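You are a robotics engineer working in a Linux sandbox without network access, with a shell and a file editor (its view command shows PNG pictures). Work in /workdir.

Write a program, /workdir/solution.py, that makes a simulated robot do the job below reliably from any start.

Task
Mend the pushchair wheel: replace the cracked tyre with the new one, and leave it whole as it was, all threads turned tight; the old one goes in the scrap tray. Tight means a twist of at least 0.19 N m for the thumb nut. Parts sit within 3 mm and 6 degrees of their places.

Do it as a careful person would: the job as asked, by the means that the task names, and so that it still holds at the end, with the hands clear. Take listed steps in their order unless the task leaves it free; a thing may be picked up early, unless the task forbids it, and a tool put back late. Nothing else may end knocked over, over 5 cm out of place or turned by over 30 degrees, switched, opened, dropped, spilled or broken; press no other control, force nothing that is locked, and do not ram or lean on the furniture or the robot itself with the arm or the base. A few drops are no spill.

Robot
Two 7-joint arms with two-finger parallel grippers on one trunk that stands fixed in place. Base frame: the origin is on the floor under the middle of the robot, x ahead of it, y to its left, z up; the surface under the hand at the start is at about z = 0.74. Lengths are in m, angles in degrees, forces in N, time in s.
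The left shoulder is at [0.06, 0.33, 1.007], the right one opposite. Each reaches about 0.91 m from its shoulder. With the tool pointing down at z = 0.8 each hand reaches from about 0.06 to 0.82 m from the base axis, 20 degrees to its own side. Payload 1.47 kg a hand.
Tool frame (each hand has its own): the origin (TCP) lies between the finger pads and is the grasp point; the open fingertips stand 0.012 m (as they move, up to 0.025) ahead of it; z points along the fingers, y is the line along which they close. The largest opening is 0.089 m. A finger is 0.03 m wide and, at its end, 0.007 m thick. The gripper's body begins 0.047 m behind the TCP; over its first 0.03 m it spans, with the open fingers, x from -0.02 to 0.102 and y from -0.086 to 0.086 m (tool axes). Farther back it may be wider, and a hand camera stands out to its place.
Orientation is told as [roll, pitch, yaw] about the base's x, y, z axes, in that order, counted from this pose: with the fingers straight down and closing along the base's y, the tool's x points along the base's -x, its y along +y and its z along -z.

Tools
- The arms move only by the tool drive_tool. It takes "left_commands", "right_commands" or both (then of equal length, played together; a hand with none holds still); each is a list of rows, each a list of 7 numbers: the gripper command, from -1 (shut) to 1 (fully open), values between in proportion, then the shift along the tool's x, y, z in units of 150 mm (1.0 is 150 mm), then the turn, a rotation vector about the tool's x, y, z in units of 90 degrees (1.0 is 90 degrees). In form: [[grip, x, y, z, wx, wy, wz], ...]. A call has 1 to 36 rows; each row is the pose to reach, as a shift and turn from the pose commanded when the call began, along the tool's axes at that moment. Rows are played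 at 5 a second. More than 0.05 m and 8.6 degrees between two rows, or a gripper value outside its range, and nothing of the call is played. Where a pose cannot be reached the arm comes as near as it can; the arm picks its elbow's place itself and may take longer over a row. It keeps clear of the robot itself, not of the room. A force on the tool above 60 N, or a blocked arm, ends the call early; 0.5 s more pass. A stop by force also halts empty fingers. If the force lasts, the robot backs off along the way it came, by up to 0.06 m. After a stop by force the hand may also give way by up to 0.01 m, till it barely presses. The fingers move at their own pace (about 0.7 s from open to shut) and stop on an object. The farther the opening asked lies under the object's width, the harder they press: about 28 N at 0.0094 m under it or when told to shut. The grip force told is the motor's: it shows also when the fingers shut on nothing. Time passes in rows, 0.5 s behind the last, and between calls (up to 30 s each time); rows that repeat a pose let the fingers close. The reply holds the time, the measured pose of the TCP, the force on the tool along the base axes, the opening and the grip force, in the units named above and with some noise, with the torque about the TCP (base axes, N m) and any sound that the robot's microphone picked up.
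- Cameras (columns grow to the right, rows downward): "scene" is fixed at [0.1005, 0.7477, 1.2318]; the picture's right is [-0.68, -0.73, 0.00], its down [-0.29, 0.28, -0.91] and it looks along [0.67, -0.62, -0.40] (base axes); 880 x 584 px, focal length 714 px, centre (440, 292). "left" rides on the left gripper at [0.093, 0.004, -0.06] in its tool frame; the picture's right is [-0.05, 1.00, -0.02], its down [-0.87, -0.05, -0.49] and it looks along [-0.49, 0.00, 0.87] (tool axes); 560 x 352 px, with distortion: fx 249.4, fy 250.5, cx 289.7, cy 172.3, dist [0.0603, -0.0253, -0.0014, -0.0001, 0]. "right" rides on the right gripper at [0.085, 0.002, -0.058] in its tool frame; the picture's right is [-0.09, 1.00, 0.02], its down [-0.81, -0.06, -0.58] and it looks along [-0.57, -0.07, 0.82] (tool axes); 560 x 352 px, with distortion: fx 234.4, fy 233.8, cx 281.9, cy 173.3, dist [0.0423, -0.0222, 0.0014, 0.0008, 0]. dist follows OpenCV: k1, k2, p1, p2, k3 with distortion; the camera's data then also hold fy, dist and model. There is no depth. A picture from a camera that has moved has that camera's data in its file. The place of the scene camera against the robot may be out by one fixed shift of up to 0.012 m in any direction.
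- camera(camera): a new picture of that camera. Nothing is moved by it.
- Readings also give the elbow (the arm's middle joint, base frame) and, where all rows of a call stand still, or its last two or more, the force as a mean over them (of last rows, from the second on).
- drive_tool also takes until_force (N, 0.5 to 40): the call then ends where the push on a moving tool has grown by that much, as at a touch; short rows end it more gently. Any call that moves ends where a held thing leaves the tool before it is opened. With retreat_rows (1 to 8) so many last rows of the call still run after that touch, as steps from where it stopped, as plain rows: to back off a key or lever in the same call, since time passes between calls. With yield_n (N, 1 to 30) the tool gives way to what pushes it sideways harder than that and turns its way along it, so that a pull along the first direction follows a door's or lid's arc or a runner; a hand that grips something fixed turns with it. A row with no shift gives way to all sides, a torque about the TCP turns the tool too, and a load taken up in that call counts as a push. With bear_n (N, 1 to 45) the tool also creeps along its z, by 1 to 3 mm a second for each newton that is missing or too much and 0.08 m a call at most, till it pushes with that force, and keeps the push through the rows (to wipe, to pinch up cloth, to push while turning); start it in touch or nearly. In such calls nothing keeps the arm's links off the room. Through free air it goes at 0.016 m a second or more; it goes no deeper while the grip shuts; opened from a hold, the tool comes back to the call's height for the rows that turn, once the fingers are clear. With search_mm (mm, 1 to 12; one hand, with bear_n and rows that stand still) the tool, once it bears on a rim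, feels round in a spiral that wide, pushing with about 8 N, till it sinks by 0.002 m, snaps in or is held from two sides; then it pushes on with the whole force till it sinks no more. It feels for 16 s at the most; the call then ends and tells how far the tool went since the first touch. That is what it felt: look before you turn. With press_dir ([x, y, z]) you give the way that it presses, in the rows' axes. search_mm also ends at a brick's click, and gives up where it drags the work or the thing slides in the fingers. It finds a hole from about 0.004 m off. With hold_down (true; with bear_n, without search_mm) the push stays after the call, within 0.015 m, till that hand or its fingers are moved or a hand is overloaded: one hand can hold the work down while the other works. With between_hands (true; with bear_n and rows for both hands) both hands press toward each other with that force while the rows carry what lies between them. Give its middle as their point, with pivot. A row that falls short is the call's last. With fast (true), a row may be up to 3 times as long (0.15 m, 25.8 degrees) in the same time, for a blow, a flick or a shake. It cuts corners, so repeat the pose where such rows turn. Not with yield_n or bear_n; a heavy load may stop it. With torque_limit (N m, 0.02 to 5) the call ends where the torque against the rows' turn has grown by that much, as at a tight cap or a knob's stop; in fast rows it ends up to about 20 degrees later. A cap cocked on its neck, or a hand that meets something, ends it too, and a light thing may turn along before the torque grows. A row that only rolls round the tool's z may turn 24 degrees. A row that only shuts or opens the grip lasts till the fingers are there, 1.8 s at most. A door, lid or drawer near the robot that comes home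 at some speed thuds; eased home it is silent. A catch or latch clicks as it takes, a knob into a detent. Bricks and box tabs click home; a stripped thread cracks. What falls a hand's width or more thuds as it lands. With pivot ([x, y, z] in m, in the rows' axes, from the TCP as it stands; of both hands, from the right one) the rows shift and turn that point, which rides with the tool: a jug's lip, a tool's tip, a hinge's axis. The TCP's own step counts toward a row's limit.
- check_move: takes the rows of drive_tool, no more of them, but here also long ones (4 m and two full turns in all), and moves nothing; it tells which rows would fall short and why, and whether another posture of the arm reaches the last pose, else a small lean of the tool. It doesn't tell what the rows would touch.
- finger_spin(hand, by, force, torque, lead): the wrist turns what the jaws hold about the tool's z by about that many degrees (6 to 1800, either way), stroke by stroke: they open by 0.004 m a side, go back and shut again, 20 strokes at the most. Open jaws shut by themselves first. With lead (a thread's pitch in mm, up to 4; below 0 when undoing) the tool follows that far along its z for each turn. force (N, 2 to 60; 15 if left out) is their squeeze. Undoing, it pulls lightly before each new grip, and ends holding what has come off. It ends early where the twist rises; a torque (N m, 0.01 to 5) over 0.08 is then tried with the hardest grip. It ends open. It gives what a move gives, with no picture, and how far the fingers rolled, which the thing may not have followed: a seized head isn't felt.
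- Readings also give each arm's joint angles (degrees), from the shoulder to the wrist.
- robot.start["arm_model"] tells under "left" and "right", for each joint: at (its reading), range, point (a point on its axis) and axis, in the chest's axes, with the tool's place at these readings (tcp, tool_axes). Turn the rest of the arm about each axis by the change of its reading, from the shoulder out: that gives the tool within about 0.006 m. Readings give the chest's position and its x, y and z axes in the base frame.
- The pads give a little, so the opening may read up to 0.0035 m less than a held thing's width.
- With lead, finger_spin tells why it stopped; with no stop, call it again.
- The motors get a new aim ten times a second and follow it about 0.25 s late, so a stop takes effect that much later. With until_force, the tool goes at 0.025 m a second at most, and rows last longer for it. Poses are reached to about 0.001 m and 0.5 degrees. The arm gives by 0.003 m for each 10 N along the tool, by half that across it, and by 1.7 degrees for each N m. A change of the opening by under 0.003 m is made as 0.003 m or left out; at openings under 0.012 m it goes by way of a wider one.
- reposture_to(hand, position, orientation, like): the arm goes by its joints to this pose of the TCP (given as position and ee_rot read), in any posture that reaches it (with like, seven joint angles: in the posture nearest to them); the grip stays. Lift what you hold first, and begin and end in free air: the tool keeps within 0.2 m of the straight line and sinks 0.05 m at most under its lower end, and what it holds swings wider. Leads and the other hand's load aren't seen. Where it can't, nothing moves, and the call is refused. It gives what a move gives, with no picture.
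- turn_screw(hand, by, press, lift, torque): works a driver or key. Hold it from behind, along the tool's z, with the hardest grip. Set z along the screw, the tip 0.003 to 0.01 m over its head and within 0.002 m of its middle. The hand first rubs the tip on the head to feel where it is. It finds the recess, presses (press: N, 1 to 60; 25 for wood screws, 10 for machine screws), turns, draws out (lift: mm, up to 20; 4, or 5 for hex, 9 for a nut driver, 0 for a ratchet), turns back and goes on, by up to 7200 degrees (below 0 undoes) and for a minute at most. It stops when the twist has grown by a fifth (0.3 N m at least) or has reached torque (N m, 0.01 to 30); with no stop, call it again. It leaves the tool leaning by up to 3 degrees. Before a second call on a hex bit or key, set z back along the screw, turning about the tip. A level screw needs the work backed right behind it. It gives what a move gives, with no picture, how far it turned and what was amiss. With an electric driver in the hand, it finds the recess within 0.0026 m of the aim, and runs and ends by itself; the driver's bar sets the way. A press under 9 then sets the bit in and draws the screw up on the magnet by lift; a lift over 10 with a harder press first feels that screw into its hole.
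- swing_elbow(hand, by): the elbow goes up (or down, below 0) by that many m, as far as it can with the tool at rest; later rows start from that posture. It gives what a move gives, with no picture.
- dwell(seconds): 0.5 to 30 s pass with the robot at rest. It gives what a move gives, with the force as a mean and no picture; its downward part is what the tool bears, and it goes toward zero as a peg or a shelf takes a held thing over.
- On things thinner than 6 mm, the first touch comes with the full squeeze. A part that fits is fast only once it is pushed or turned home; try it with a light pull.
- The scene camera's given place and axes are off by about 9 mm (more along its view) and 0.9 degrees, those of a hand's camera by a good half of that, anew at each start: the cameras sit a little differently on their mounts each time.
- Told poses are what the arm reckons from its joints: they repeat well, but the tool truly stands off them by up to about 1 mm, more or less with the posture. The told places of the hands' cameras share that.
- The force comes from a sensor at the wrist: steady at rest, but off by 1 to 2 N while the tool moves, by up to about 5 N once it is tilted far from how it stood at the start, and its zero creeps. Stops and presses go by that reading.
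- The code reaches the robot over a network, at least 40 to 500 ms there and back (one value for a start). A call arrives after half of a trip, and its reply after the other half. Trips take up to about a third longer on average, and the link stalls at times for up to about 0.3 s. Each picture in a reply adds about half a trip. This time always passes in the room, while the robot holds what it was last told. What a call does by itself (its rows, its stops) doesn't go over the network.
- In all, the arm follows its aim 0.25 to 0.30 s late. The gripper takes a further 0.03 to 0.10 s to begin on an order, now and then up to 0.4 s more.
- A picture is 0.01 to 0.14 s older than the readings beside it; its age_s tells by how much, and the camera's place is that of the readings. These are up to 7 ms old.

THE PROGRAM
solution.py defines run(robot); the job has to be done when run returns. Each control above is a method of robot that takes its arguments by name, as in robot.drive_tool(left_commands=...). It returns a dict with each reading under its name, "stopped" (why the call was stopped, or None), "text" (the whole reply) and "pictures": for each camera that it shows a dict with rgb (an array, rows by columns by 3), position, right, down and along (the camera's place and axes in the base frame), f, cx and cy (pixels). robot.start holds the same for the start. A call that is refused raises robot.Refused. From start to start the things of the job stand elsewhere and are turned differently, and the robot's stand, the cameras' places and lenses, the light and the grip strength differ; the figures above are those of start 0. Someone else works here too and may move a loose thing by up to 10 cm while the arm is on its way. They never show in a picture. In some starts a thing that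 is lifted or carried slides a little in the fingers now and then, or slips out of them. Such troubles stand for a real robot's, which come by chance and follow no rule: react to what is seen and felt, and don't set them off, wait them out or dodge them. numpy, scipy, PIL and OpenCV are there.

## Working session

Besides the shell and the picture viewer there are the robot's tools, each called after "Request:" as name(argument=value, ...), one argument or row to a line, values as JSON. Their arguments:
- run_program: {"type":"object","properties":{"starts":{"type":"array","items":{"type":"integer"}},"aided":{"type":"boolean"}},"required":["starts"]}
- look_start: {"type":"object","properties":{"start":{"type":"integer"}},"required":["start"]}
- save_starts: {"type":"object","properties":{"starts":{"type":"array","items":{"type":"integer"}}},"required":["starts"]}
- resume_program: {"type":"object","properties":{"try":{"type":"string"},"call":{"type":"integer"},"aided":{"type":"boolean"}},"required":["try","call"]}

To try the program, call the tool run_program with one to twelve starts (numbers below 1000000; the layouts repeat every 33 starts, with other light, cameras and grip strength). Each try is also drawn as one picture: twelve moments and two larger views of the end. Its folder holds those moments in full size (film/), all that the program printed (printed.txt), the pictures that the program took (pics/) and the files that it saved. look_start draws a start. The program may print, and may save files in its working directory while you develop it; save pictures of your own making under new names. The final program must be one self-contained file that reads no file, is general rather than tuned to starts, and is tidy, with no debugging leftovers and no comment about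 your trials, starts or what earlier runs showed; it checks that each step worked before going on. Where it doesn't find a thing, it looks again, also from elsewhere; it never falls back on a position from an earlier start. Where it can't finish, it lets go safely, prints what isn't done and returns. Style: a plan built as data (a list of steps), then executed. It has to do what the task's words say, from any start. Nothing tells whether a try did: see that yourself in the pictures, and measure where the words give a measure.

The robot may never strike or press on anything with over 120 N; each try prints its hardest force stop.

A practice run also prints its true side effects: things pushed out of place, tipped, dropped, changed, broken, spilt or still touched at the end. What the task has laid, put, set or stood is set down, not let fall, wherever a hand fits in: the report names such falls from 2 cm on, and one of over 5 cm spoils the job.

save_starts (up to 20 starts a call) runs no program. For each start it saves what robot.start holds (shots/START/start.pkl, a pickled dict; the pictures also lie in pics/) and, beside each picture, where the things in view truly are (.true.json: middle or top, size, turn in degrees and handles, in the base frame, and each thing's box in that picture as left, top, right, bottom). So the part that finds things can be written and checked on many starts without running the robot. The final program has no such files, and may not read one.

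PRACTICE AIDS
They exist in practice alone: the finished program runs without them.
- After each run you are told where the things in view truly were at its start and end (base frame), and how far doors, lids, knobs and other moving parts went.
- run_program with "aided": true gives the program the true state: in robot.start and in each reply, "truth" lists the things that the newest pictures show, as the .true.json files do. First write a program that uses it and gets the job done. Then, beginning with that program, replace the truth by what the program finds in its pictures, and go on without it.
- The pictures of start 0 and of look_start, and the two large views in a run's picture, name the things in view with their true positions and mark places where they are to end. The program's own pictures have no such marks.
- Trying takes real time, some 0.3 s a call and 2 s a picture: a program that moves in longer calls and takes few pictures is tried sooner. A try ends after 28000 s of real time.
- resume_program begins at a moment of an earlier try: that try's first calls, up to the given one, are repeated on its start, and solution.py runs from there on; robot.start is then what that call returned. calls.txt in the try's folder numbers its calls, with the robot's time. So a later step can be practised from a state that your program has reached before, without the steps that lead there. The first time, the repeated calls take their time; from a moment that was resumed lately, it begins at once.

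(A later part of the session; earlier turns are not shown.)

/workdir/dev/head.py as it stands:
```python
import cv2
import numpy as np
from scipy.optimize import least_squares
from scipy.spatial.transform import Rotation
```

```bash
cd /workdir; cat dev/vision.py; cat dev/tv.py; cat dev/t1.py; cat dev/t2.py
```

```text
# ---------------------------------------------------------------- seeing

UP = np.array([0.0, 0.0, 1.0])


def unit(vectors):
    return vectors / np.maximum(np.linalg.norm(vectors, axis=-1, keepdims=True), 1e-12)


def turned(rotation_vector):
    return Rotation.from_rotvec(rotation_vector).as_matrix()


def colour_channels(rgb):
    """Lightness, red against green and yellow against blue."""
    red, green, blue = np.moveaxis(rgb.astype(np.float32), -1, 0)
    return np.dstack([(red + green + blue) / 3, 0.9 * (red - green), 0.9 * ((red + green) / 2 - blue)])


def sample(image, pixels):
    pixels = np.asarray(pixels, np.float32)
    grid = pixels.reshape(len(pixels), -1, 2)
    values = cv2.remap(image, grid, None, cv2.INTER_LINEAR, borderMode=cv2.BORDER_REPLICATE)
    return values.reshape(pixels.shape[:-1] + image.shape[2:])


class View:
    """A picture with its camera and, for a hand's camera, the pose and opening of that hand."""

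    def __init__(self, picture, hand=None, mount=np.zeros(6)):
        self.picture, self.hand = picture, hand
        self.rgb = np.asarray(picture["rgb"], np.float32)
        self.channels = cv2.GaussianBlur(colour_channels(self.rgb), (0, 0), 0.7)
        u, _, v = np.linalg.svd(np.array([picture["right"], picture["down"], picture["along"]], float))
        self.told_axes = u @ v
        self.remount(mount)

    def remount(self, mount):
        """Corrects the told camera by a shift and a turn in its own axes."""
        self.position = np.asarray(self.picture["position"], float) + self.told_axes.T @ mount[:3]
        self.axes = turned(mount[3:]) @ self.told_axes

    def project(self, points):
        local = (points - self.position) @ self.axes.T
        depth = np.maximum(local[..., 2], 1e-3)
        x, y = local[..., 0] / depth, local[..., 1] / depth
        if "dist" in self.picture:
            k1, k2, p1, p2 = self.picture["dist"][:4]
            r2 = np.minimum(x * x + y * y, 2.5)
            radial = 1 + k1 * r2 + k2 * r2 * r2
            x, y = (x * radial + 2 * p1 * x * y + p2 * (r2 + 2 * x * x),
                    y * radial + p1 * (r2 + 2 * y * y) + 2 * p2 * x * y)
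        f = self.picture["f"]
        return np.stack([f * x + self.picture["cx"], self.picture.get("fy", f) * y + self.picture["cy"]], -1) - 0.5

    def shows(self, points, border=3):
        """Which points lie in the picture and not behind the fingers."""
        pixels = self.project(points)
        height, width = self.rgb.shape[:2]
        seen = ((pixels >= border) & (pixels <= [width - 1 - border, height - 1 - border])).all(-1)
        if self.hand:
            place, axes, gap = self.hand
            start, eye = (points - place) @ axes, (self.position - place) @ axes
            inverse = 1 / (eye - start + 1e-12)
            tip = tip_length(gap)
            for sign in (-1, 1):
                for wide, outer, front in ((0.0165, 0.010, tip + 0.001), (0.0165, 0.018, tip - 0.008),
                                           (0.019, 0.045, tip - 0.042)):
                    inner = gap / 2 - 0.0003 if front > 0 else gap / 2 - 0.012
                    a = (np.array([-wide, sign * inner, -0.06]) - start) * inverse
                    b = (np.array([wide, sign * (gap / 2 + outer), front]) - start) * inverse
                    enter, leave = np.minimum(a, b).max(-1), np.maximum(a, b).min(-1)
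                    seen &= ~((leave > enter) & (leave > 0) & (enter < 1))
        return seen

    def from_above(self, middle, reach, height, pitch):
        """The picture laid flat on a level plane: its colours, which of them are seen, and their places."""
        steps = np.arange(-round(reach / pitch), round(reach / pitch) + 1) * pitch
        places = np.stack(np.meshgrid(middle[0] + steps, middle[1] + steps, [height], indexing="ij"), -1)[:, :, 0]
        return sample(self.rgb, np.clip(self.project(places), -9, 2000)), self.shows(places), places

    def find_edges(self, pixels, normals, span):
        """Per pixel: the offset along its normal of the nearby strongest colour edge, and its strength."""
        offsets = np.arange(-span - 1.0, span + 1.01, 0.5)
        along = normals @ [[0, 1], [-1, 0]]
        lines = pixels[:, None] + offsets[None, :, None] * normals[:, None]
        profile = sum(sample(self.channels, lines + k * along[:, None]) for k in (-1, 0, 1)) / 3
        slope = np.linalg.norm(profile[:, 2:] - profile[:, :-2], axis=-1)
        offsets = offsets[1:-1]
        middle, before, after = slope[:, 1:-1], slope[:, :-2], slope[:, 2:]
        peaks = (middle >= before) & (middle > after)
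        best = np.argmax(peaks * middle * np.exp(-0.7 * (offsets[1:-1] / span) ** 2), axis=1)
        rows = np.arange(len(pixels))
        a, b, c = before[rows, best], middle[rows, best], after[rows, best]
        fine = 0.25 * (a - c) / np.minimum(a - 2 * b + c, -1e-6)
        return offsets[1:-1][best] + np.clip(fine, -0.25, 0.25), b * peaks[rows, best]


class Round:
    """A turned part in its own axes, its foot at the origin: drums (radius, bottom, top), a bore, a tread."""

    def __init__(self, drums=(), circles=(), sides=(), bore=None, tread=None):
        self.drums, self.circles, self.sides, self.bore, self.tread = drums, circles, sides, bore, tread

    def contour(self, eye):
        """Points and tangents of the edges that an eye at this place sees."""
        points, tangents = [], []
        facing = np.arctan2(eye[1], eye[0])
        for radius, height in self.circles:
            angles = facing + np.linspace(0, 2 * np.pi, int(24 + 1200 * radius), endpoint=False)
            out = np.stack([np.cos(angles), np.sin(angles), 0 * angles], -1)
            points.append(radius * out + height * UP)
            tangents.append(np.cross(UP, out))
        for radius, bottom, top in self.sides:
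            spread = np.arccos(min(1.0, radius / max(np.hypot(eye[0], eye[1]), 1e-9)))
            heights = np.arange(bottom + 0.002, top - 0.001, 0.002)
            for angle in (facing - spread, facing + spread) if spread > 0.8 else ():
                points.append(radius * np.array([np.cos(angle), np.sin(angle), 0]) + heights[:, None] * UP)
                tangents.append(np.tile(UP, (len(heights), 1)))
        inner = sum(map(len, points))
        if self.tread:
            ring, tube, height = self.tread
            angles = np.linspace(0, 2 * np.pi, 110, endpoint=False)
            out = np.stack([np.cos(angles), np.sin(angles), 0 * angles], -1)
            sight = eye - ring * out - height * UP
            across, upward = (sight * out).sum(-1), sight[:, 2]
            lean = np.arctan2(upward, across) - np.arccos(np.minimum(1.0, tube / np.hypot(across, upward)))
            points.append((ring + tube * np.cos(lean))[:, None] * out + (height + tube * np.sin(lean))[:, None] * UP)
            tangents.append(np.gradient(points[-1], axis=0))
        points, tangents = np.vstack(points), np.vstack(tangents)
        seen = np.ones(len(points), bool)
        for radius, bottom, top in self.drums:
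            seen &= self.ray_radii(points, eye, bottom, top)[0] > radius - 0.0002
        if self.bore:
            seen[:inner] &= self.ray_radii(points[:inner], eye, *self.bore[1:])[1] < self.bore[0] + 0.0002
        return points[seen], unit(tangents[seen])

    @staticmethod
    def ray_radii(points, eye, bottom, top):
        """How near to and far from the axis the lines of sight run between two heights."""
        ray = eye - points
        rise = np.where(np.abs(ray[:, 2]) < 1e-9, 1e-9, ray[:, 2])
        a, b = (bottom - points[:, 2]) / rise, (top - points[:, 2]) / rise
        enter, leave = np.clip(np.minimum(a, b), 0, 1), np.clip(np.maximum(a, b), 0, 1)
        nearest = -(points[:, :2] * ray[:, :2]).sum(-1) / np.maximum((ray[:, :2] ** 2).sum(-1), 1e-12)
        radius = [np.linalg.norm(points[:, :2] + t[:, None] * ray[:, :2], axis=-1)
                  for t in (np.clip(nearest, enter, leave), enter, leave)]
        crosses = leave - enter > 1e-4
        return np.where(crosses, radius[0], np.inf), np.where(crosses, np.maximum(radius[1], radius[2]), 0.0)


class Square:
    """The top edge of a square tray with round corners."""

    def __init__(self, half, corner, height):
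        straight = np.linspace(corner - half, half - corner, 30)
        angles = np.linspace(0, np.pi / 2, 7)[1:-1]
        quarter = np.vstack([np.stack([half + 0 * straight, straight], -1),
                             half - corner + corner * np.stack([np.cos(angles), np.sin(angles)], -1)])
        flat = np.vstack([quarter @ np.linalg.matrix_power([[0, 1], [-1, 0]], k) for k in range(4)])
        self.points = np.column_stack([flat, np.full(len(flat), height)])
        self.tangents = unit(np.roll(self.points, -1, 0) - np.roll(self.points, 1, 0))

    def contour(self, eye):
        return self.points, self.tangents


def match_contours(views, shape, pose_of, start, slack, spans=(5, 3, 2, 1.5), mount_of=None):
    """Fits numbers, which pose_of turns into a foot and axes, so that the shape's contour meets the edges.

    slack tells how far each number may stray from its start. Returns the numbers and the share of the
    contour that lies on an edge.
    """
    start, slack = np.array(start, float), np.array(slack, float)
    numbers, share = start.copy(), 0.0
    for span in spans:
        foot, axes = pose_of(numbers)
        marks = []
        for view in views:
            if mount_of:
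                view.remount(mount_of(numbers))
            points, tangents = shape.contour((view.position - foot) @ axes)
            seen = view.shows(foot + points @ axes.T)
            points, tangents = points[seen], tangents[seen]
            if len(points) < 15:
                continue
            pixels = view.project(foot + points @ axes.T)
            normals = unit(view.project(foot + (points + 1e-4 * tangents) @ axes.T) - pixels) @ [[0, 1], [-1, 0]]
            offsets, strength = view.find_edges(pixels, normals, span)
            marks.append((view, points, normals, (pixels * normals).sum(-1) + offsets, strength))
        if not marks:
            return numbers, 0.0
        strength = np.concatenate([mark[4] for mark in marks])

        def misses(values):
            foot, axes = pose_of(values)
            result = []
            for view, points, normals, targets, _ in marks:
                if mount_of:
                    view.remount(mount_of(values))
                result.append((view.project(foot + points @ axes.T) * normals).sum(-1) - targets)
            return np.concatenate(result)

        for _ in range(3):
            miss = misses(numbers)
            slopes = np.stack([(misses(numbers + step) - miss) / 1e-5 for step in 1e-5 * np.eye(len(start))], -1)
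            weights = np.clip(strength / 8 - 0.15, 0, 1) / (1 + (miss / (0.4 * span)) ** 2) ** 2
            numbers -= np.linalg.solve(slopes.T @ (weights[:, None] * slopes) + np.diag(slack ** -2),
                                       slopes.T @ (weights * miss) + (numbers - start) / slack ** 2)
        share = float(np.mean((np.abs(misses(numbers)) < 0.9) & (strength > 2.5)))
    return numbers, share
import pickle,glob,json,sys
from PIL import Image
for f in ('head.py','arm.py','vision.py'): exec(open('/workdir/dev/'+f).read())
np.set_printoptions(suppress=True,precision=2,linewidth=170)
def ld(f,mount=np.zeros(6)):
    d=pickle.load(open(f,'rb')); v=View(d['pic'],(d['place'],d['axes'],d['gap']) if d['cam']!='scene' else None,mount); v.d=d; return v
def draw(v,shape,foot,axes,sc=4,pad=14,size=None):
    p,_=shape.contour((v.position-foot)@axes); P=foot+p@axes.T; s=v.shows(P); px=v.project(P)
    H,W=v.rgb.shape[:2]
    lo=np.clip(px.min(0)-pad,0,[W-9,H-9]).astype(int); hi=np.clip(px.max(0)+pad,lo+8,[W,H]).astype(int)
    if size: sc=size/max(hi-lo)
    im=cv2.resize(v.rgb[lo[1]:hi[1],lo[0]:hi[0]],None,fx=sc,fy=sc,interpolation=cv2.INTER_CUBIC)
    im=np.clip(im*min(2.5,230/np.percentile(im,99)),0,255).astype(np.uint8)
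    for q,k in zip(px,s):
        q=(q-lo+0.5)*sc-0.5; cv2.circle(im,(int(round(q[0])),int(round(q[1]))),1,(0,255,0) if k else (0,0,255),-1)
    return im
def sheet(ims,cols,size,out='/tmp/m.png'):
    W=np.zeros((size*((len(ims)+cols-1)//cols),size*cols,3),np.uint8)
    for i,im in enumerate(ims):
        im=im[:size,:size]; W[size*(i//cols):size*(i//cols)+im.shape[0],size*(i%cols):size*(i%cols)+im.shape[1]]=im
    Image.fromarray(W).save(out)
exec(open('/workdir/dev/tv.py').read())
ims=[]
for run in ('009_start6','009_start21'):
    vs=[ld(f) for f in sorted(glob.glob(f'/workdir/runs/{run}/*_cal.pkl'))]
    T=vs[0].d['truth']; z0=vs[0].d['z0']; c=np.array([*T['hub cap']['centre'][:2],z0])
    for R in (0.0545,0.055,0.0555):
        sh=Round(drums=[(0.022,0.092,0.132)],circles=[(R,0.078)])
        x,s=match_contours(vs,sh,lambda x:(x[:3],np.eye(3)),[*c,0,0,0,0,0,0],[.01,.01,.0001,.005,.005,.005,.01,.01,.01],spans=(12,8,5,3,2,1.5,1.5),mount_of=lambda x:x[3:])
        print(run,R,(x[:3]-c)*1000,x[3:6]*1000,np.degrees(x[6:]),s)
        if R==0.055: best=x
        res=[]
        for v in vs:
            v.remount(x[3:]); y,s=match_contours([v],sh,lambda x:(x[:3],np.eye(3)),x[:3],[.01]*3,spans=(2,1.5)); res+=list((y-x[:3])*1000)
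        print('    ',np.array(res))
    np.save(f'/tmp/{run}.npy',best)
    for v in vs: v.remount(best[3:])
    sh=Round(drums=[(0.02,0.095,0.131)],circles=[(0.055,0.078),(0.02,0.095),(0.02,0.129)],sides=[(0.02,0.095,0.131)],tread=(0.057,0.015,0.059))
    ims.append(draw(vs[4],sh,best[:3],np.eye(3),size=800))
sheet(ims,2,800)
exec(open('/workdir/dev/tv.py').read())
def cyl(r,h,hole=None): return Round(drums=[(r,0,h)],circles=[(r,0),(r,h)]+([(hole,h)] if hole else []),sides=[(r,0,h)])
SH={'cap':cyl(0.02,0.034),'nut':cyl(0.0145,0.014,0.0053),'cer':cyl(0.011,0.010,0.0053),
 'rim':Round(drums=[(0.0135,0.018,0.032)],circles=[(0.055,0.018),(0.0135,0.032),(0.0053,0.032)]),
 'new':Round(circles=[(0.05,0.03),(0.05,0)],bore=(0.05,0,0.03),tread=(0.057,0.015,0.015))}
SH['old']=SH['new']
NM={'cap':'hub cap','nut':'thumb nut','cer':'axle spacer','rim':'outer rim','new':'new tyre','old':'cracked tyre'}
ims=[]
for run,tags in (('009_start6',['pick_cap','held1_cap','pick_nut','held2_nut','pick_cer','held2_cer','stack_rim','held1_rim','newtyre','held2_new','held1_old','oldtyre']),):
    cal=np.load(f'/tmp/{run}.npy')
    for tag in tags:
        v=ld(glob.glob(f'/workdir/runs/{run}/*_{tag}.pkl')[0],cal[3:]); k={'newtyre':'new','oldtyre':'old'}.get(tag,tag[-3:])
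        t=v.d['truth'][NM[k]]; f=np.array(t['centre'])-[0,0,t['size'][2]/2]
        pose=lambda x:(x[:3],turned([x[3],x[4],0]))
        x,s=match_contours([v],SH[k],pose,[*f,0,0],[.003]*3+[.05 if 'held' in tag else 1e-4]*2)
        print(tag,(x[:3]-f)*1000,np.degrees(x[3:]),round(s,2),'tool',1000*(x[:3]-v.d['place'])@v.d['axes'])
        ims.append(draw(v,SH[k],*pose(x),size=440))
sheet(ims,4,440)
```

```bash
cd /workdir; cat dev/collect.py; ls runs; ls runs/009_start6 | head -100; nproc; free -g
```

```text
import pickle
class Log:
    n=0
def run(robot):
    rd=dict(robot.start); T={}
    arms={s:Arm(robot,s,rd) for s in ('left','right')}
    def upd(r):
        for t in r.get('truth') or []: T[t['name']]=t
    upd(robot.start)
    def snap(a,tag,cam=None):
        cam=cam or a.side
        r=robot.camera(camera=cam); upd(r)
        pickle.dump({'tag':tag,'cam':cam,'pic':r['pictures'][cam],'place':a.place,'axes':a.axes,'gap':a.gap,'truth':dict(T),'z0':z0},open('v%03d_%s.pkl'%(Log.n,tag),'wb')); Log.n+=1
    def show(a,tag,r=None):
        ex=[x for x in (r or rd)['text'].split('\n') if not x.startswith(('left_','right_','time','chest')) and 'joints allow' not in x and not x.startswith('stopped in row')]
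        print(tag,'t',rd['time'],'p',(a.place-[*c,z0]).round(4),'yaw',round(a.yaw),'F',a.read('contact_force'),'T',a.read('wrist_torque'),'gap',a.gap,a.read('finger_force'),ex or '')
    def inhand(a,name,tag):
        t=T[name]; print('   inhand',tag,name,(a.axes.T@(np.array(t['centre'])-a.place)*1000).round(1),'tilt',t['tilt'],'yaw',t['yaw'],'gap',a.gap)
    c=np.array(T['hub cap']['centre'][:2]); z0=T['new tyre']['foot_top_z'][0]
    a,o=(arms['left'],arms['right']) if c[1]>0 else (arms['right'],arms['left'])
    sg=1 if a.side=='left' else -1
    P=lambda xy,h:np.array([xy[0],xy[1],z0+h])
    park=P([0.27,c[1]-sg*0.5],0.33)
    o.move(park,yaw=o.azimuth(park)-45); print('idle',o.place,o.read('elbow'),o.read('joint angles'))
    az=a.azimuth(c); W=az-60
    hi=P(c-0.16*heading(az),0.36)
    a.move(hi,yaw=az-25,rest=1); snap(a,'survey'); snap(a,'survey_scene','scene'); show(a,'survey')
    for h,ys in ((0.215,(-40,-160,-280)),(0.16,(-280,-160,-40))):
        for y in ys:
            r=a.move(P(c,h),yaw=az+y,rest=2); snap(a,'cal'); show(a,'cal',r); 
        print(a.read('joint angles'))
    tyre=np.array(T['new tyre']['centre'][:2]); tray=np.array(T['scrap']['top'][:2])
    obst=[(c,0.085),(tyre,0.1),(tray,0.14)]
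    def spot(r):
        best=None
        for x in np.arange(-0.3,-0.05,0.01):
            for y in np.arange(-0.3,0.3,0.01):
                p=c+[x,y]; cl=min(np.linalg.norm(p-q)-rq-r for q,rq in obst)
                s=min(cl,0.045)*6-np.hypot(x,y)-0.2*np.linalg.norm(p-a.shoulder[:2])
                if best is None or s>best[0]: best=(s,p)
        obst.append((best[1],r)); return best[1]
    s0=spot(0.02); obst.pop()
    a.move(P(c,0.18),P(s0,0.18),P(s0,0.04),yaw=W,gap=0); a.feel_down(z0+0.01,2); show(a,'table')
    a.move(P(s0,0.18))
    # name, seat foot, tcp above foot, open gap, radius
    parts=[('hub cap',0.095,0.028,0.06,0.02),('thumb nut',0.102,0.027,0.045,0.015),('axle spacer',0.092,0.0275,0.04,0.011),('outer rim',0.060,0.0485,0.042,0.055)]
    for name,foot,up,gap,rad in parts:
        a.move(P(c,0.18),yaw=W,gap=gap,rest=1); snap(a,'stack_'+name[-3:])
        a.settle(P(c,foot+up+0.012)); a.settle(P(c,foot+up)); show(a,'at '+name)
        if name=='thumb nut':
            a.set_gap(0); y=a.yaw; t0=a.read('wrist_torque')[2]; tq=[]
            for k in range(5):
                a.move(yaw=a.yaw+1.0); tq.append(round(a.read('wrist_torque')[2]-t0,2))
            print('undo torque',tq); a.set_gap(gap)
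            for k in range(3):
                r=a.call('finger_spin',hand=a.side,by=-1800,force=40,lead=-1.5); a.resync(); show(a,'spin')
                if r['stopped']: break
            a.grip=-1
        else:
            a.set_gap(0); show(a,'shut')
        snap(a,'held0_'+name[-3:]); inhand(a,name,'seat')
        r=a.move(P(c,0.135+up),step=0.008); show(a,'lift',r)
        s=spot(rad)
        r=a.move(P(s,0.135+up),P(s,up+0.012),yaw=W,step=0.03); snap(a,'held1_'+name[-3:]); inhand(a,name,'carried')
        a.feel_down(z0+up-0.01,2); show(a,'set',r); a.set_gap(gap); a.move(P(s,0.18)); snap(a,'parked_'+name[-3:])
    def tyre_pose(centre,h,arm=a):
        z=arm.azimuth(centre); return P(centre-0.061*heading(z),h),z-90
    p,y=tyre_pose(c,0.18); a.move(p,yaw=y,gap=0.04,rest=1); snap(a,'oldtyre')
    a.settle(tyre_pose(c,0.0915)[0]); a.set_gap(0); show(a,'shut tyre'); a.move(p,step=0.01); snap(a,'held1_old'); inhand(a,'cracked tyre','lift')
    tray=np.array(T['scrap']['top'][:2]); dest=tray; print('spare',a.spare_reach(tyre_pose(dest,0.12)[0]))
    if a.spare_reach(tyre_pose(dest,0.12)[0])<0.005: dest=spot(0.075)
    p,y=tyre_pose(dest,0.15); r=a.move(p,yaw=y,step=0.03,rest=1); show(a,'over tray',r); snap(a,'tray'); snap(a,'tray_scene','scene'); inhand(a,'cracked tyre','carried')
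    a.move(tyre_pose(dest,0.062)[0]); a.feel_down(z0+0.035,2); show(a,'set'); a.set_gap(0.036); a.shift(z=0.11); snap(a,'tray_full')
    for k in range(3):
        n=np.array(T['new tyre']['centre'][:2]); p,y=tyre_pose(n,0.17); r=a.move([*a.aim[:2],z0+0.17],p,yaw=y,gap=0.05,rest=1); show(a,'over new',r); snap(a,'newtyre')
        if np.linalg.norm(n-T['new tyre']['centre'][:2])<0.003: break
        print('MOVED',n,T['new tyre']['centre'])
    a.settle(tyre_pose(n,0.0475)[0]); a.set_gap(0); show(a,'shut new'); snap(a,'held0_new'); inhand(a,'new tyre','seat')
    a.shift(z=0.006); a.shift(*(0.015*heading(bearing(n-c)))); a.move([*a.aim[:2],z0+0.185],step=0.02)
    p,y=tyre_pose(c,0.185); a.move(p,yaw=y,step=0.03,rest=1); snap(a,'held1_new'); inhand(a,'new tyre','carried')
    off=c-np.array(T['new tyre']['centre'][:2]); off=np.clip(off,-0.005,0.005)
    a.settle(tyre_pose(c+off,0.112)[0],step=0.02); snap(a,'held2_new'); a.feel_down(z0+0.08,3); show(a,'seat tyre'); a.set_gap(0.036); a.shift(z=0.09); snap(a,'newon'); print(T['new tyre'])
    for name,foot,up,gap,rad in parts[::-1]:
        for k in range(3):
            s=np.array(T[name]['centre'][:2]); a.move(P(s,0.18),P(s,up+0.07),yaw=W,gap=gap,rest=2); snap(a,'pick_'+name[-3:])
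            if np.linalg.norm(s-T[name]['centre'][:2])<0.003: break
            print('MOVED',s,T[name]['centre']); a.shift(z=0.08)
        a.settle(P(s,up+0.012)); a.settle(P(s,up)); a.set_gap(0); show(a,'shut '+name); snap(a,'held0_'+name[-3:]); inhand(a,name,'table')
        a.move(P(s,0.135+up),P(c,0.135+up),step=0.03); a.settle(P(c,0.131+up)); snap(a,'held2_'+name[-3:]); inhand(a,name,'carried')
        a.feel_down(z0+foot+up-0.005,3); show(a,'seat '+name)
        if a.place[2]>z0+up+0.118:
            r=a.shift(rest=3,bear_n=6,search_mm=5); show(a,'SEARCH',r); a.feel_down(z0+foot+up-0.005,3); show(a,'seat '+name)
        if name=='thumb nut':
            for k in range(3):
                r=a.call('finger_spin',hand=a.side,by=1800,force=20,lead=1.5,torque=0.3); a.resync(); show(a,'spin')
                if r['stopped']: break
            a.set_gap(0); t0=a.read('wrist_torque')[2]; tq=[]
            for k in range(5):
                a.move(yaw=a.yaw-0.5); tq.append(round(a.read('wrist_torque')[2]-t0,2))
                if abs(tq[-1])>0.35: break
            print('do torque',tq)
        if name=='hub cap':
            r=a.shift(rest=20,bear_n=35); show(a,'press',r)
        a.set_gap(gap); a.move(P(c,0.18)); a.move(yaw=W,rest=1); snap(a,'done_'+name[-3:])
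    print('end')
003_start0
004_start0
005_start0
006_start0
007_start0
008_start0
009_start21
009_start6
010_start6
calls.txt
film
film.png
pics
printed.txt
solution.py
v000_survey.pkl
v001_survey_scene.pkl
v002_cal.pkl
v003_cal.pkl
v004_cal.pkl
v005_cal.pkl
v006_cal.pkl
v007_cal.pkl
v008_stack_cap.pkl
v009_held0_cap.pkl
v010_held1_cap.pkl
v011_parked_cap.pkl
v012_stack_nut.pkl
v013_held0_nut.pkl
v014_held1_nut.pkl
v015_parked_nut.pkl
v016_stack_cer.pkl
v017_held0_cer.pkl
v018_held1_cer.pkl
v019_parked_cer.pkl
v020_stack_rim.pkl
v021_held0_rim.pkl
v022_held1_rim.pkl
v023_parked_rim.pkl
v024_oldtyre.pkl
v025_held1_old.pkl
v026_tray.pkl
v027_tray_scene.pkl
v028_tray_full.pkl
v029_newtyre.pkl
v030_held0_new.pkl
v031_held1_new.pkl
v032_held2_new.pkl
v033_newon.pkl
v034_pick_rim.pkl
v035_held0_rim.pkl
v036_held2_rim.pkl
v037_done_rim.pkl
v038_pick_cer.pkl
v039_held0_cer.pkl
v040_held2_cer.pkl
v041_done_cer.pkl
v042_pick_nut.pkl
v043_held0_nut.pkl
v044_held2_nut.pkl
v045_done_nut.pkl
v046_pick_cap.pkl
v047_held0_cap.pkl
v048_held2_cap.pkl
v049_done_cap.pkl
2
               total        used        free      shared  buff/cache   available
Mem:               3           0           3           0           0           3
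Swap:              0           0           0
```

View /workdir/start0/pics/000_scene.png

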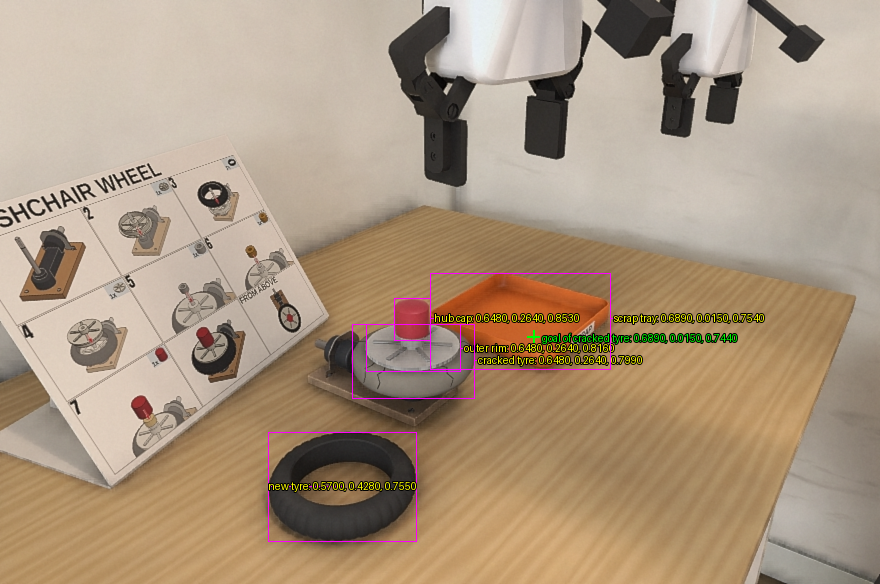

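```bash
cd /workdir; cat dev/pm.py; cat runs/009_start6/printed.txt | cut -c1-260 | head -150
```

```text
import sys,pickle,glob
from PIL import Image,ImageDraw
out,cols,sc=sys.argv[1],int(sys.argv[2]),float(sys.argv[3]); fs=sys.argv[4:]
crop=None
if fs[0].startswith('@'): crop=tuple(map(int,fs[0][1:].split(','))); fs=fs[1:]
ims=[]
for f in fs:
    im=Image.fromarray(pickle.load(open(f,'rb'))['pic']['rgb'])
    if crop: im=im.crop(crop)
    ims.append((f,im))
w,h=ims[0][1].size; w=int(w*sc); h=int(h*sc)
W=Image.new('RGB',(w*cols,h*((len(ims)+cols-1)//cols)))
for i,(f,im) in enumerate(ims):
    im=im.resize((w,h),Image.BICUBIC); ImageDraw.Draw(im).text((3,3),f[5:-4],fill='yellow'); W.paste(im,(w*(i%cols),h*(i//cols)))
W.save(out)
idle [ 0.27   -0.3635  1.0655] [-0.1448 -0.361   1.2209] [   6.4  -54.1   -8.7  141.3   -7.    92.5 -124.9]
survey t 12.7 p [-0.1534  0.0462  0.36  ] yaw -42 F [-0.2 -0.3 -0.2] T [ 0.04 -0.03  0.  ] gap 0.0887 0.0 
cal t 15.2 p [-1.000e-04  1.000e-03  2.154e-01] yaw -57 F [ 0.  -0.1  0. ] T [0.02 0.   0.  ] gap 0.0887 0.0 
cal t 19.3 p [-0.0007  0.0005  0.2156] yaw -177 F [-0.1  0.   0.2] T [ 0.   -0.03 -0.01] gap 0.0887 0.1 
cal t 23.4 p [-0.0003  0.0009  0.2148] yaw -297 F [0. 0. 0.] T [0.01 0.   0.  ] gap 0.0887 0.0 
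[ -0.4  52.3  38.4  49.1 -29.5  85.9 -88.9]
cal t 24.9 p [-0.0003  0.0003  0.16  ] yaw -297 F [-0.1  0.   0.2] T [ 0.01 -0.02  0.  ] gap 0.0887 0.1 
cal t 29.0 p [-0.0002  0.0005  0.1599] yaw -177 F [0.1 0.1 0.1] T [-0.01  0.01  0.  ] gap 0.0887 0.1 
cal t 33.2 p [-0.0003  0.0012  0.1602] yaw -57 F [ 0.  -0.1  0. ] T [0.03 0.   0.  ] gap 0.0887 0.0 
[ 18.1  47.6  -2.9  59.    2.3  73.6 138.8]
table t 39.0 p [-0.1503  0.0107  0.0245] yaw -77 F [-0.1  0.   0.5] T [0. 0. 0.] gap 0.0 20.3 
at hub cap t 50.8 p [7.000e-04 1.000e-04 1.231e-01] yaw -77 F [0.1 0.  0. ] T [0.   0.01 0.  ] gap 0.06 0.1 
shut t 52.4 p [-0.0003  0.      0.1229] yaw -77 F [0.1 0.  0.1] T [-0.01  0.02  0.03] gap 0.0396 27.7 
   inhand seat hub cap [-0.1  0.3  9.9] tilt 0 yaw -82.0 gap 0.0396
lift t 54.3 p [0.0002 0.0003 0.1629] yaw -77 F [ 0.  -0.2 -0.7] T [0.03 0.01 0.  ] gap 0.0396 27.4 ['heard: pop']
   inhand carried hub cap [-0.3  0.4 10.2] tilt 0 yaw -82.0 gap 0.0396
set t 59.7 p [-0.1494  0.0099  0.0285] yaw -77 F [0.1 0.2 0.5] T [0.   0.02 0.  ] gap 0.0396 27.5 
at thumb nut t 72.5 p [0.     0.0012 0.1291] yaw -77 F [0.  0.  0.1] T [-0.01 -0.01  0.  ] gap 0.0449 0.0 
undo torque [np.float64(-0.11), np.float64(-0.08), np.float64(-0.06), np.float64(-0.04), np.float64(-0.13)]
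spin t 141.6 p [-4.000e-04  1.000e-04  1.316e-01] yaw -32 F [-0.1 -0.2  0.3] T [ 0.02 -0.02  0.01] gap 0.0449 0.1 ['fingers rolled: -760.0', 'strokes: 5']
spin t 206.4 p [ 0.0002 -0.0011  0.1349] yaw -32 F [ 0.2 -0.2  0.4] T [0.03 0.03 0.02] gap 0.0456 0.1 ['fingers rolled: -720.0', 'strokes: 5']
spin t 265.9 p [-0.0003 -0.0009  0.1426] yaw -32 F [ 0.2  0.  -0.6] T [-0.01  0.03  0.  ] gap 0.0275 27.4 ['fingers rolled: -720.0', 'strokes: 5', 'stopped: it has come off its thread and is still held']
   inhand seat thumb nut [-0.2 -0.1 19.6] tilt 1 yaw -54.0 gap 0.0275
lift t 267.3 p [-0.0008  0.0004  0.1624] yaw -32 F [ 0.2  0.  -0.4] T [0.   0.02 0.01] gap 0.0275 27.7 
   inhand carried thumb nut [ 0.3  0.2 23. ] tilt 0 yaw -99.0 gap 0.0275
set t 272.5 p [-0.1204  0.0903  0.0305] yaw -77 F [ 0.4 -0.2  0.6] T [0.02 0.04 0.03] gap 0.0275 27.5 
at axle spacer t 285.6 p [-0.0004  0.      0.1198] yaw -77 F [ 0.3 -0.1  0.2] T [0.   0.04 0.01] gap 0.0405 0.1 
shut t 286.8 p [-0.0004  0.      0.1197] yaw -77 F [ 0.4 -0.1  0.3] T [-0.01  0.05  0.01] gap 0.0219 27.9 
   inhand seat axle spacer [-0.2  0.4 22.7] tilt 0 yaw -82.0 gap 0.0219
lift t 288.7 p [-1.000e-04  1.000e-04  1.632e-01] yaw -77 F [0.3 0.  0.2] T [-0.01  0.05  0.02] gap 0.0219 27.6 
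   inhand carried axle spacer [ 0.2  0.4 22.6] tilt 0 yaw -82.0 gap 0.0219
set t 295.1 p [-0.1398 -0.0703  0.0281] yaw -77 F [0.3 0.  0.8] T [-0.01  0.02  0.01] gap 0.0219 28.2 
at outer rim t 309.0 p [ 0.0003 -0.0013  0.1085] yaw -77 F [0.2 0.1 0.3] T [-0.04  0.01  0.01] gap 0.0428 0.0 
shut t 310.0 p [ 0.0003 -0.0013  0.1086] yaw -77 F [0.3 0.  0.4] T [-0.03 -0.01  0.01] gap 0.0275 28.5 
   inhand seat outer rim [ 1.2  0.  32.6] tilt 0 yaw -82.0 gap 0.0275
lift t 312.7 p [-0.0002  0.0003  0.1843] yaw -77 F [ 0.3  0.  -0.3] T [-0.01  0.03  0.  ] gap 0.0275 28.0 
   inhand carried outer rim [ 0.8  0.2 32.2] tilt 0 yaw -82.0 gap 0.0275
set t 318.8 p [-0.2404  0.0899  0.0488] yaw -77 F [0.3 0.1 0.6] T [-0.01  0.01  0.01] gap 0.0275 28.6 
shut tyre t 329.0 p [-0.058   0.0183  0.0904] yaw -107 F [ 2.3 -0.8  0.4] T [-0.04  0.09 -0.01] gap 0.0216 28.1 
   inhand lift cracked tyre [-0.9 59.3 30. ] tilt 2 yaw -81.0 gap 0.0213
spare 0.0370560202907948
over tray t 333.9 p [-0.1036 -0.2137  0.1492] yaw -127 F [ 0.2  0.2 -1.1] T [0.01 0.07 0.01] gap 0.0213 28.1 
   inhand carried cracked tyre [-0.1 59.3 29.1] tilt 3 yaw -101.0 gap 0.0213
set t 337.6 p [-0.1034 -0.2129  0.0519] yaw -127 F [0.5 0.  0.5] T [0.   0.08 0.01] gap 0.0213 27.4 
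over new t 344.3 p [-0.0855  0.2498  0.1701] yaw -84 F [0.2 0.2 0.5] T [-0.05  0.01  0.01] gap 0.0496 0.1 
shut new t 351.2 p [-0.0849  0.2506  0.0472] yaw -84 F [-0.4 -0.1  1.4] T [-0.04  0.12  0.  ] gap 0.0224 27.4 
   inhand seat new tyre [ 0.4 59.4 29.9] tilt 1 yaw 29.0 gap 0.0224
   inhand carried new tyre [ 0.2 58.4 28.9] tilt 3 yaw 7.0 gap 0.0216
seat tyre t 366.2 p [-0.0573  0.0166  0.0893] yaw -107 F [0.8 0.1 0.8] T [-0.03  0.07  0.02] gap 0.0213 28.2 
{'name': 'new tyre', 'centre': [0.71, 0.136, 0.795], 'size': [0.144, 0.144, 0.03], 'yaw': 7.0, 'tilt': 0, 'foot_top_z': [0.78, 0.81]}
shut outer rim t 379.1 p [-0.2396  0.0912  0.0488] yaw -77 F [0.4 0.3 0.4] T [-0.05  0.05  0.01] gap 0.0 15.2 
   inhand table outer rim [39.5 57.5 32.6] tilt 0 yaw -81.0 gap 0.0
   inhand carried outer rim [ 184.4 -154.1  163.7] tilt 0 yaw -81.0 gap 0.0
seat outer rim t 391.3 p [0.     0.0007 0.1488] yaw -77 F [0.2 0.  0.9] T [-0.02  0.08  0.01] gap 0.0 15.8 
shut axle spacer t 405.5 p [-0.1388 -0.0691  0.0274] yaw -77 F [0.3 0.3 0.5] T [-0.05  0.05  0.02] gap 0.0219 28.1 
   inhand table axle spacer [-1.1  0.6 22.4] tilt 0 yaw -82.0 gap 0.0219
   inhand carried axle spacer [-0.9  0.4 21.3] tilt 1 yaw -82.0 gap 0.0219
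seat axle spacer t 414.9 p [0.     0.0002 0.1501] yaw -77 F [-0.1  0.7  0.7] T [-0.07  0.06  0.01] gap 0.0219 28.4 
SEARCH t 421.4 p [-0.0005  0.0004  0.0852] yaw -76 F [0.  0.2 1.1] T [-0.05  0.05  0.01] gap 0.0219 27.7 ['the left tool went since the first touch: [-0.0006, 0.0003, -0.0649]']
seat axle spacer t 425.0 p [-0.0005  0.0004  0.1145] yaw -76 F [0.4 0.4 0.1] T [-0.07  0.05  0.02] gap 0.0219 27.8 
shut thumb nut t 441.1 p [-0.1201  0.0913  0.0273] yaw -77 F [0.5 0.5 0.4] T [-0.09  0.02  0.02] gap 0.0275 28.2 
   inhand table thumb nut [-0.3 -0.  20.3] tilt 0 yaw -99.0 gap 0.0275
   inhand carried thumb nut [-0.9 -0.1 20.3] tilt 0 yaw -99.0 gap 0.0275
seat thumb nut t 449.5 p [-0.0004  0.0004  0.1382] yaw -77 F [0.5 0.6 0.7] T [-0.07  0.07  0.02] gap 0.0275 27.9 
spin t 513.5 p [-3.000e-04 -1.000e-04  1.347e-01] yaw -367 F [0.2 0.4 0.5] T [-0.07  0.02  0.02] gap 0.042 0.0 ['fingers rolled: 1190.0', 'strokes: 7']
spin t 573.5 p [-9.000e-04  1.000e-04  1.332e-01] yaw -368 F [0.2 0.  0.6] T [-0.01  0.03  0.01] gap 0.0423 0.1 ['fingers rolled: 900.0', 'strokes: 6']
spin t 603.3 p [-0.0004  0.0002  0.133 ] yaw -264 F [0.2 0.2 0.5] T [-0.04  0.02  0.02] gap 0.042 0.0 ['fingers rolled: 63.0', 'strokes: 4', 'stopped: the twist at the wrist rose to the torque asked for']
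do torque [np.float64(0.25), np.float64(0.41)]
shut hub cap t 624.5 p [-0.149   0.0102  0.0281] yaw -77 F [0.3 0.1 0.5] T [-0.04  0.02  0.02] gap 0.0396 27.8 
   inhand table hub cap [-0.2 -0.   9.1] tilt 0 yaw -82.0 gap 0.0396
   inhand carried hub cap [0.3 0.6 9.3] tilt 0 yaw -82.0 gap 0.0396
seat hub cap t 636.6 p [ 0.     -0.0004  0.1236] yaw -77 F [0.1 0.3 1. ] T [-0.05  0.02  0.02] gap 0.0396 27.1 
press t 641.4 p [ 0.0011 -0.0042  0.0838] yaw -76 F [-22.1   2.4  37.1] T [ 0.06 -0.11  0.12] gap 0.0408 25.9 ['heard: snap']
end
```

```bash
cd /workdir; python3 dev/pm.py /tmp/m.png 3 1.0 runs/009_start6/v000_survey.pkl runs/009_start21/v000_survey.pkl runs/009_start6/v002_cal.pkl runs/009_start6/v023_parked_rim.pkl runs/009_start6/v026_tray.pkl runs/009_start6/v028_tray_full.pkl runs/009_start6/v029_newtyre.pkl runs/009_start6/v032_held2_new.pkl runs/009_start6/v033_newon.pkl runs/009_start6/v038_pick_cer.pkl runs/009_start6/v036_held2_rim.pkl runs/009_start6/v040_held2_cer.pkl
```

```text
(no output)
```

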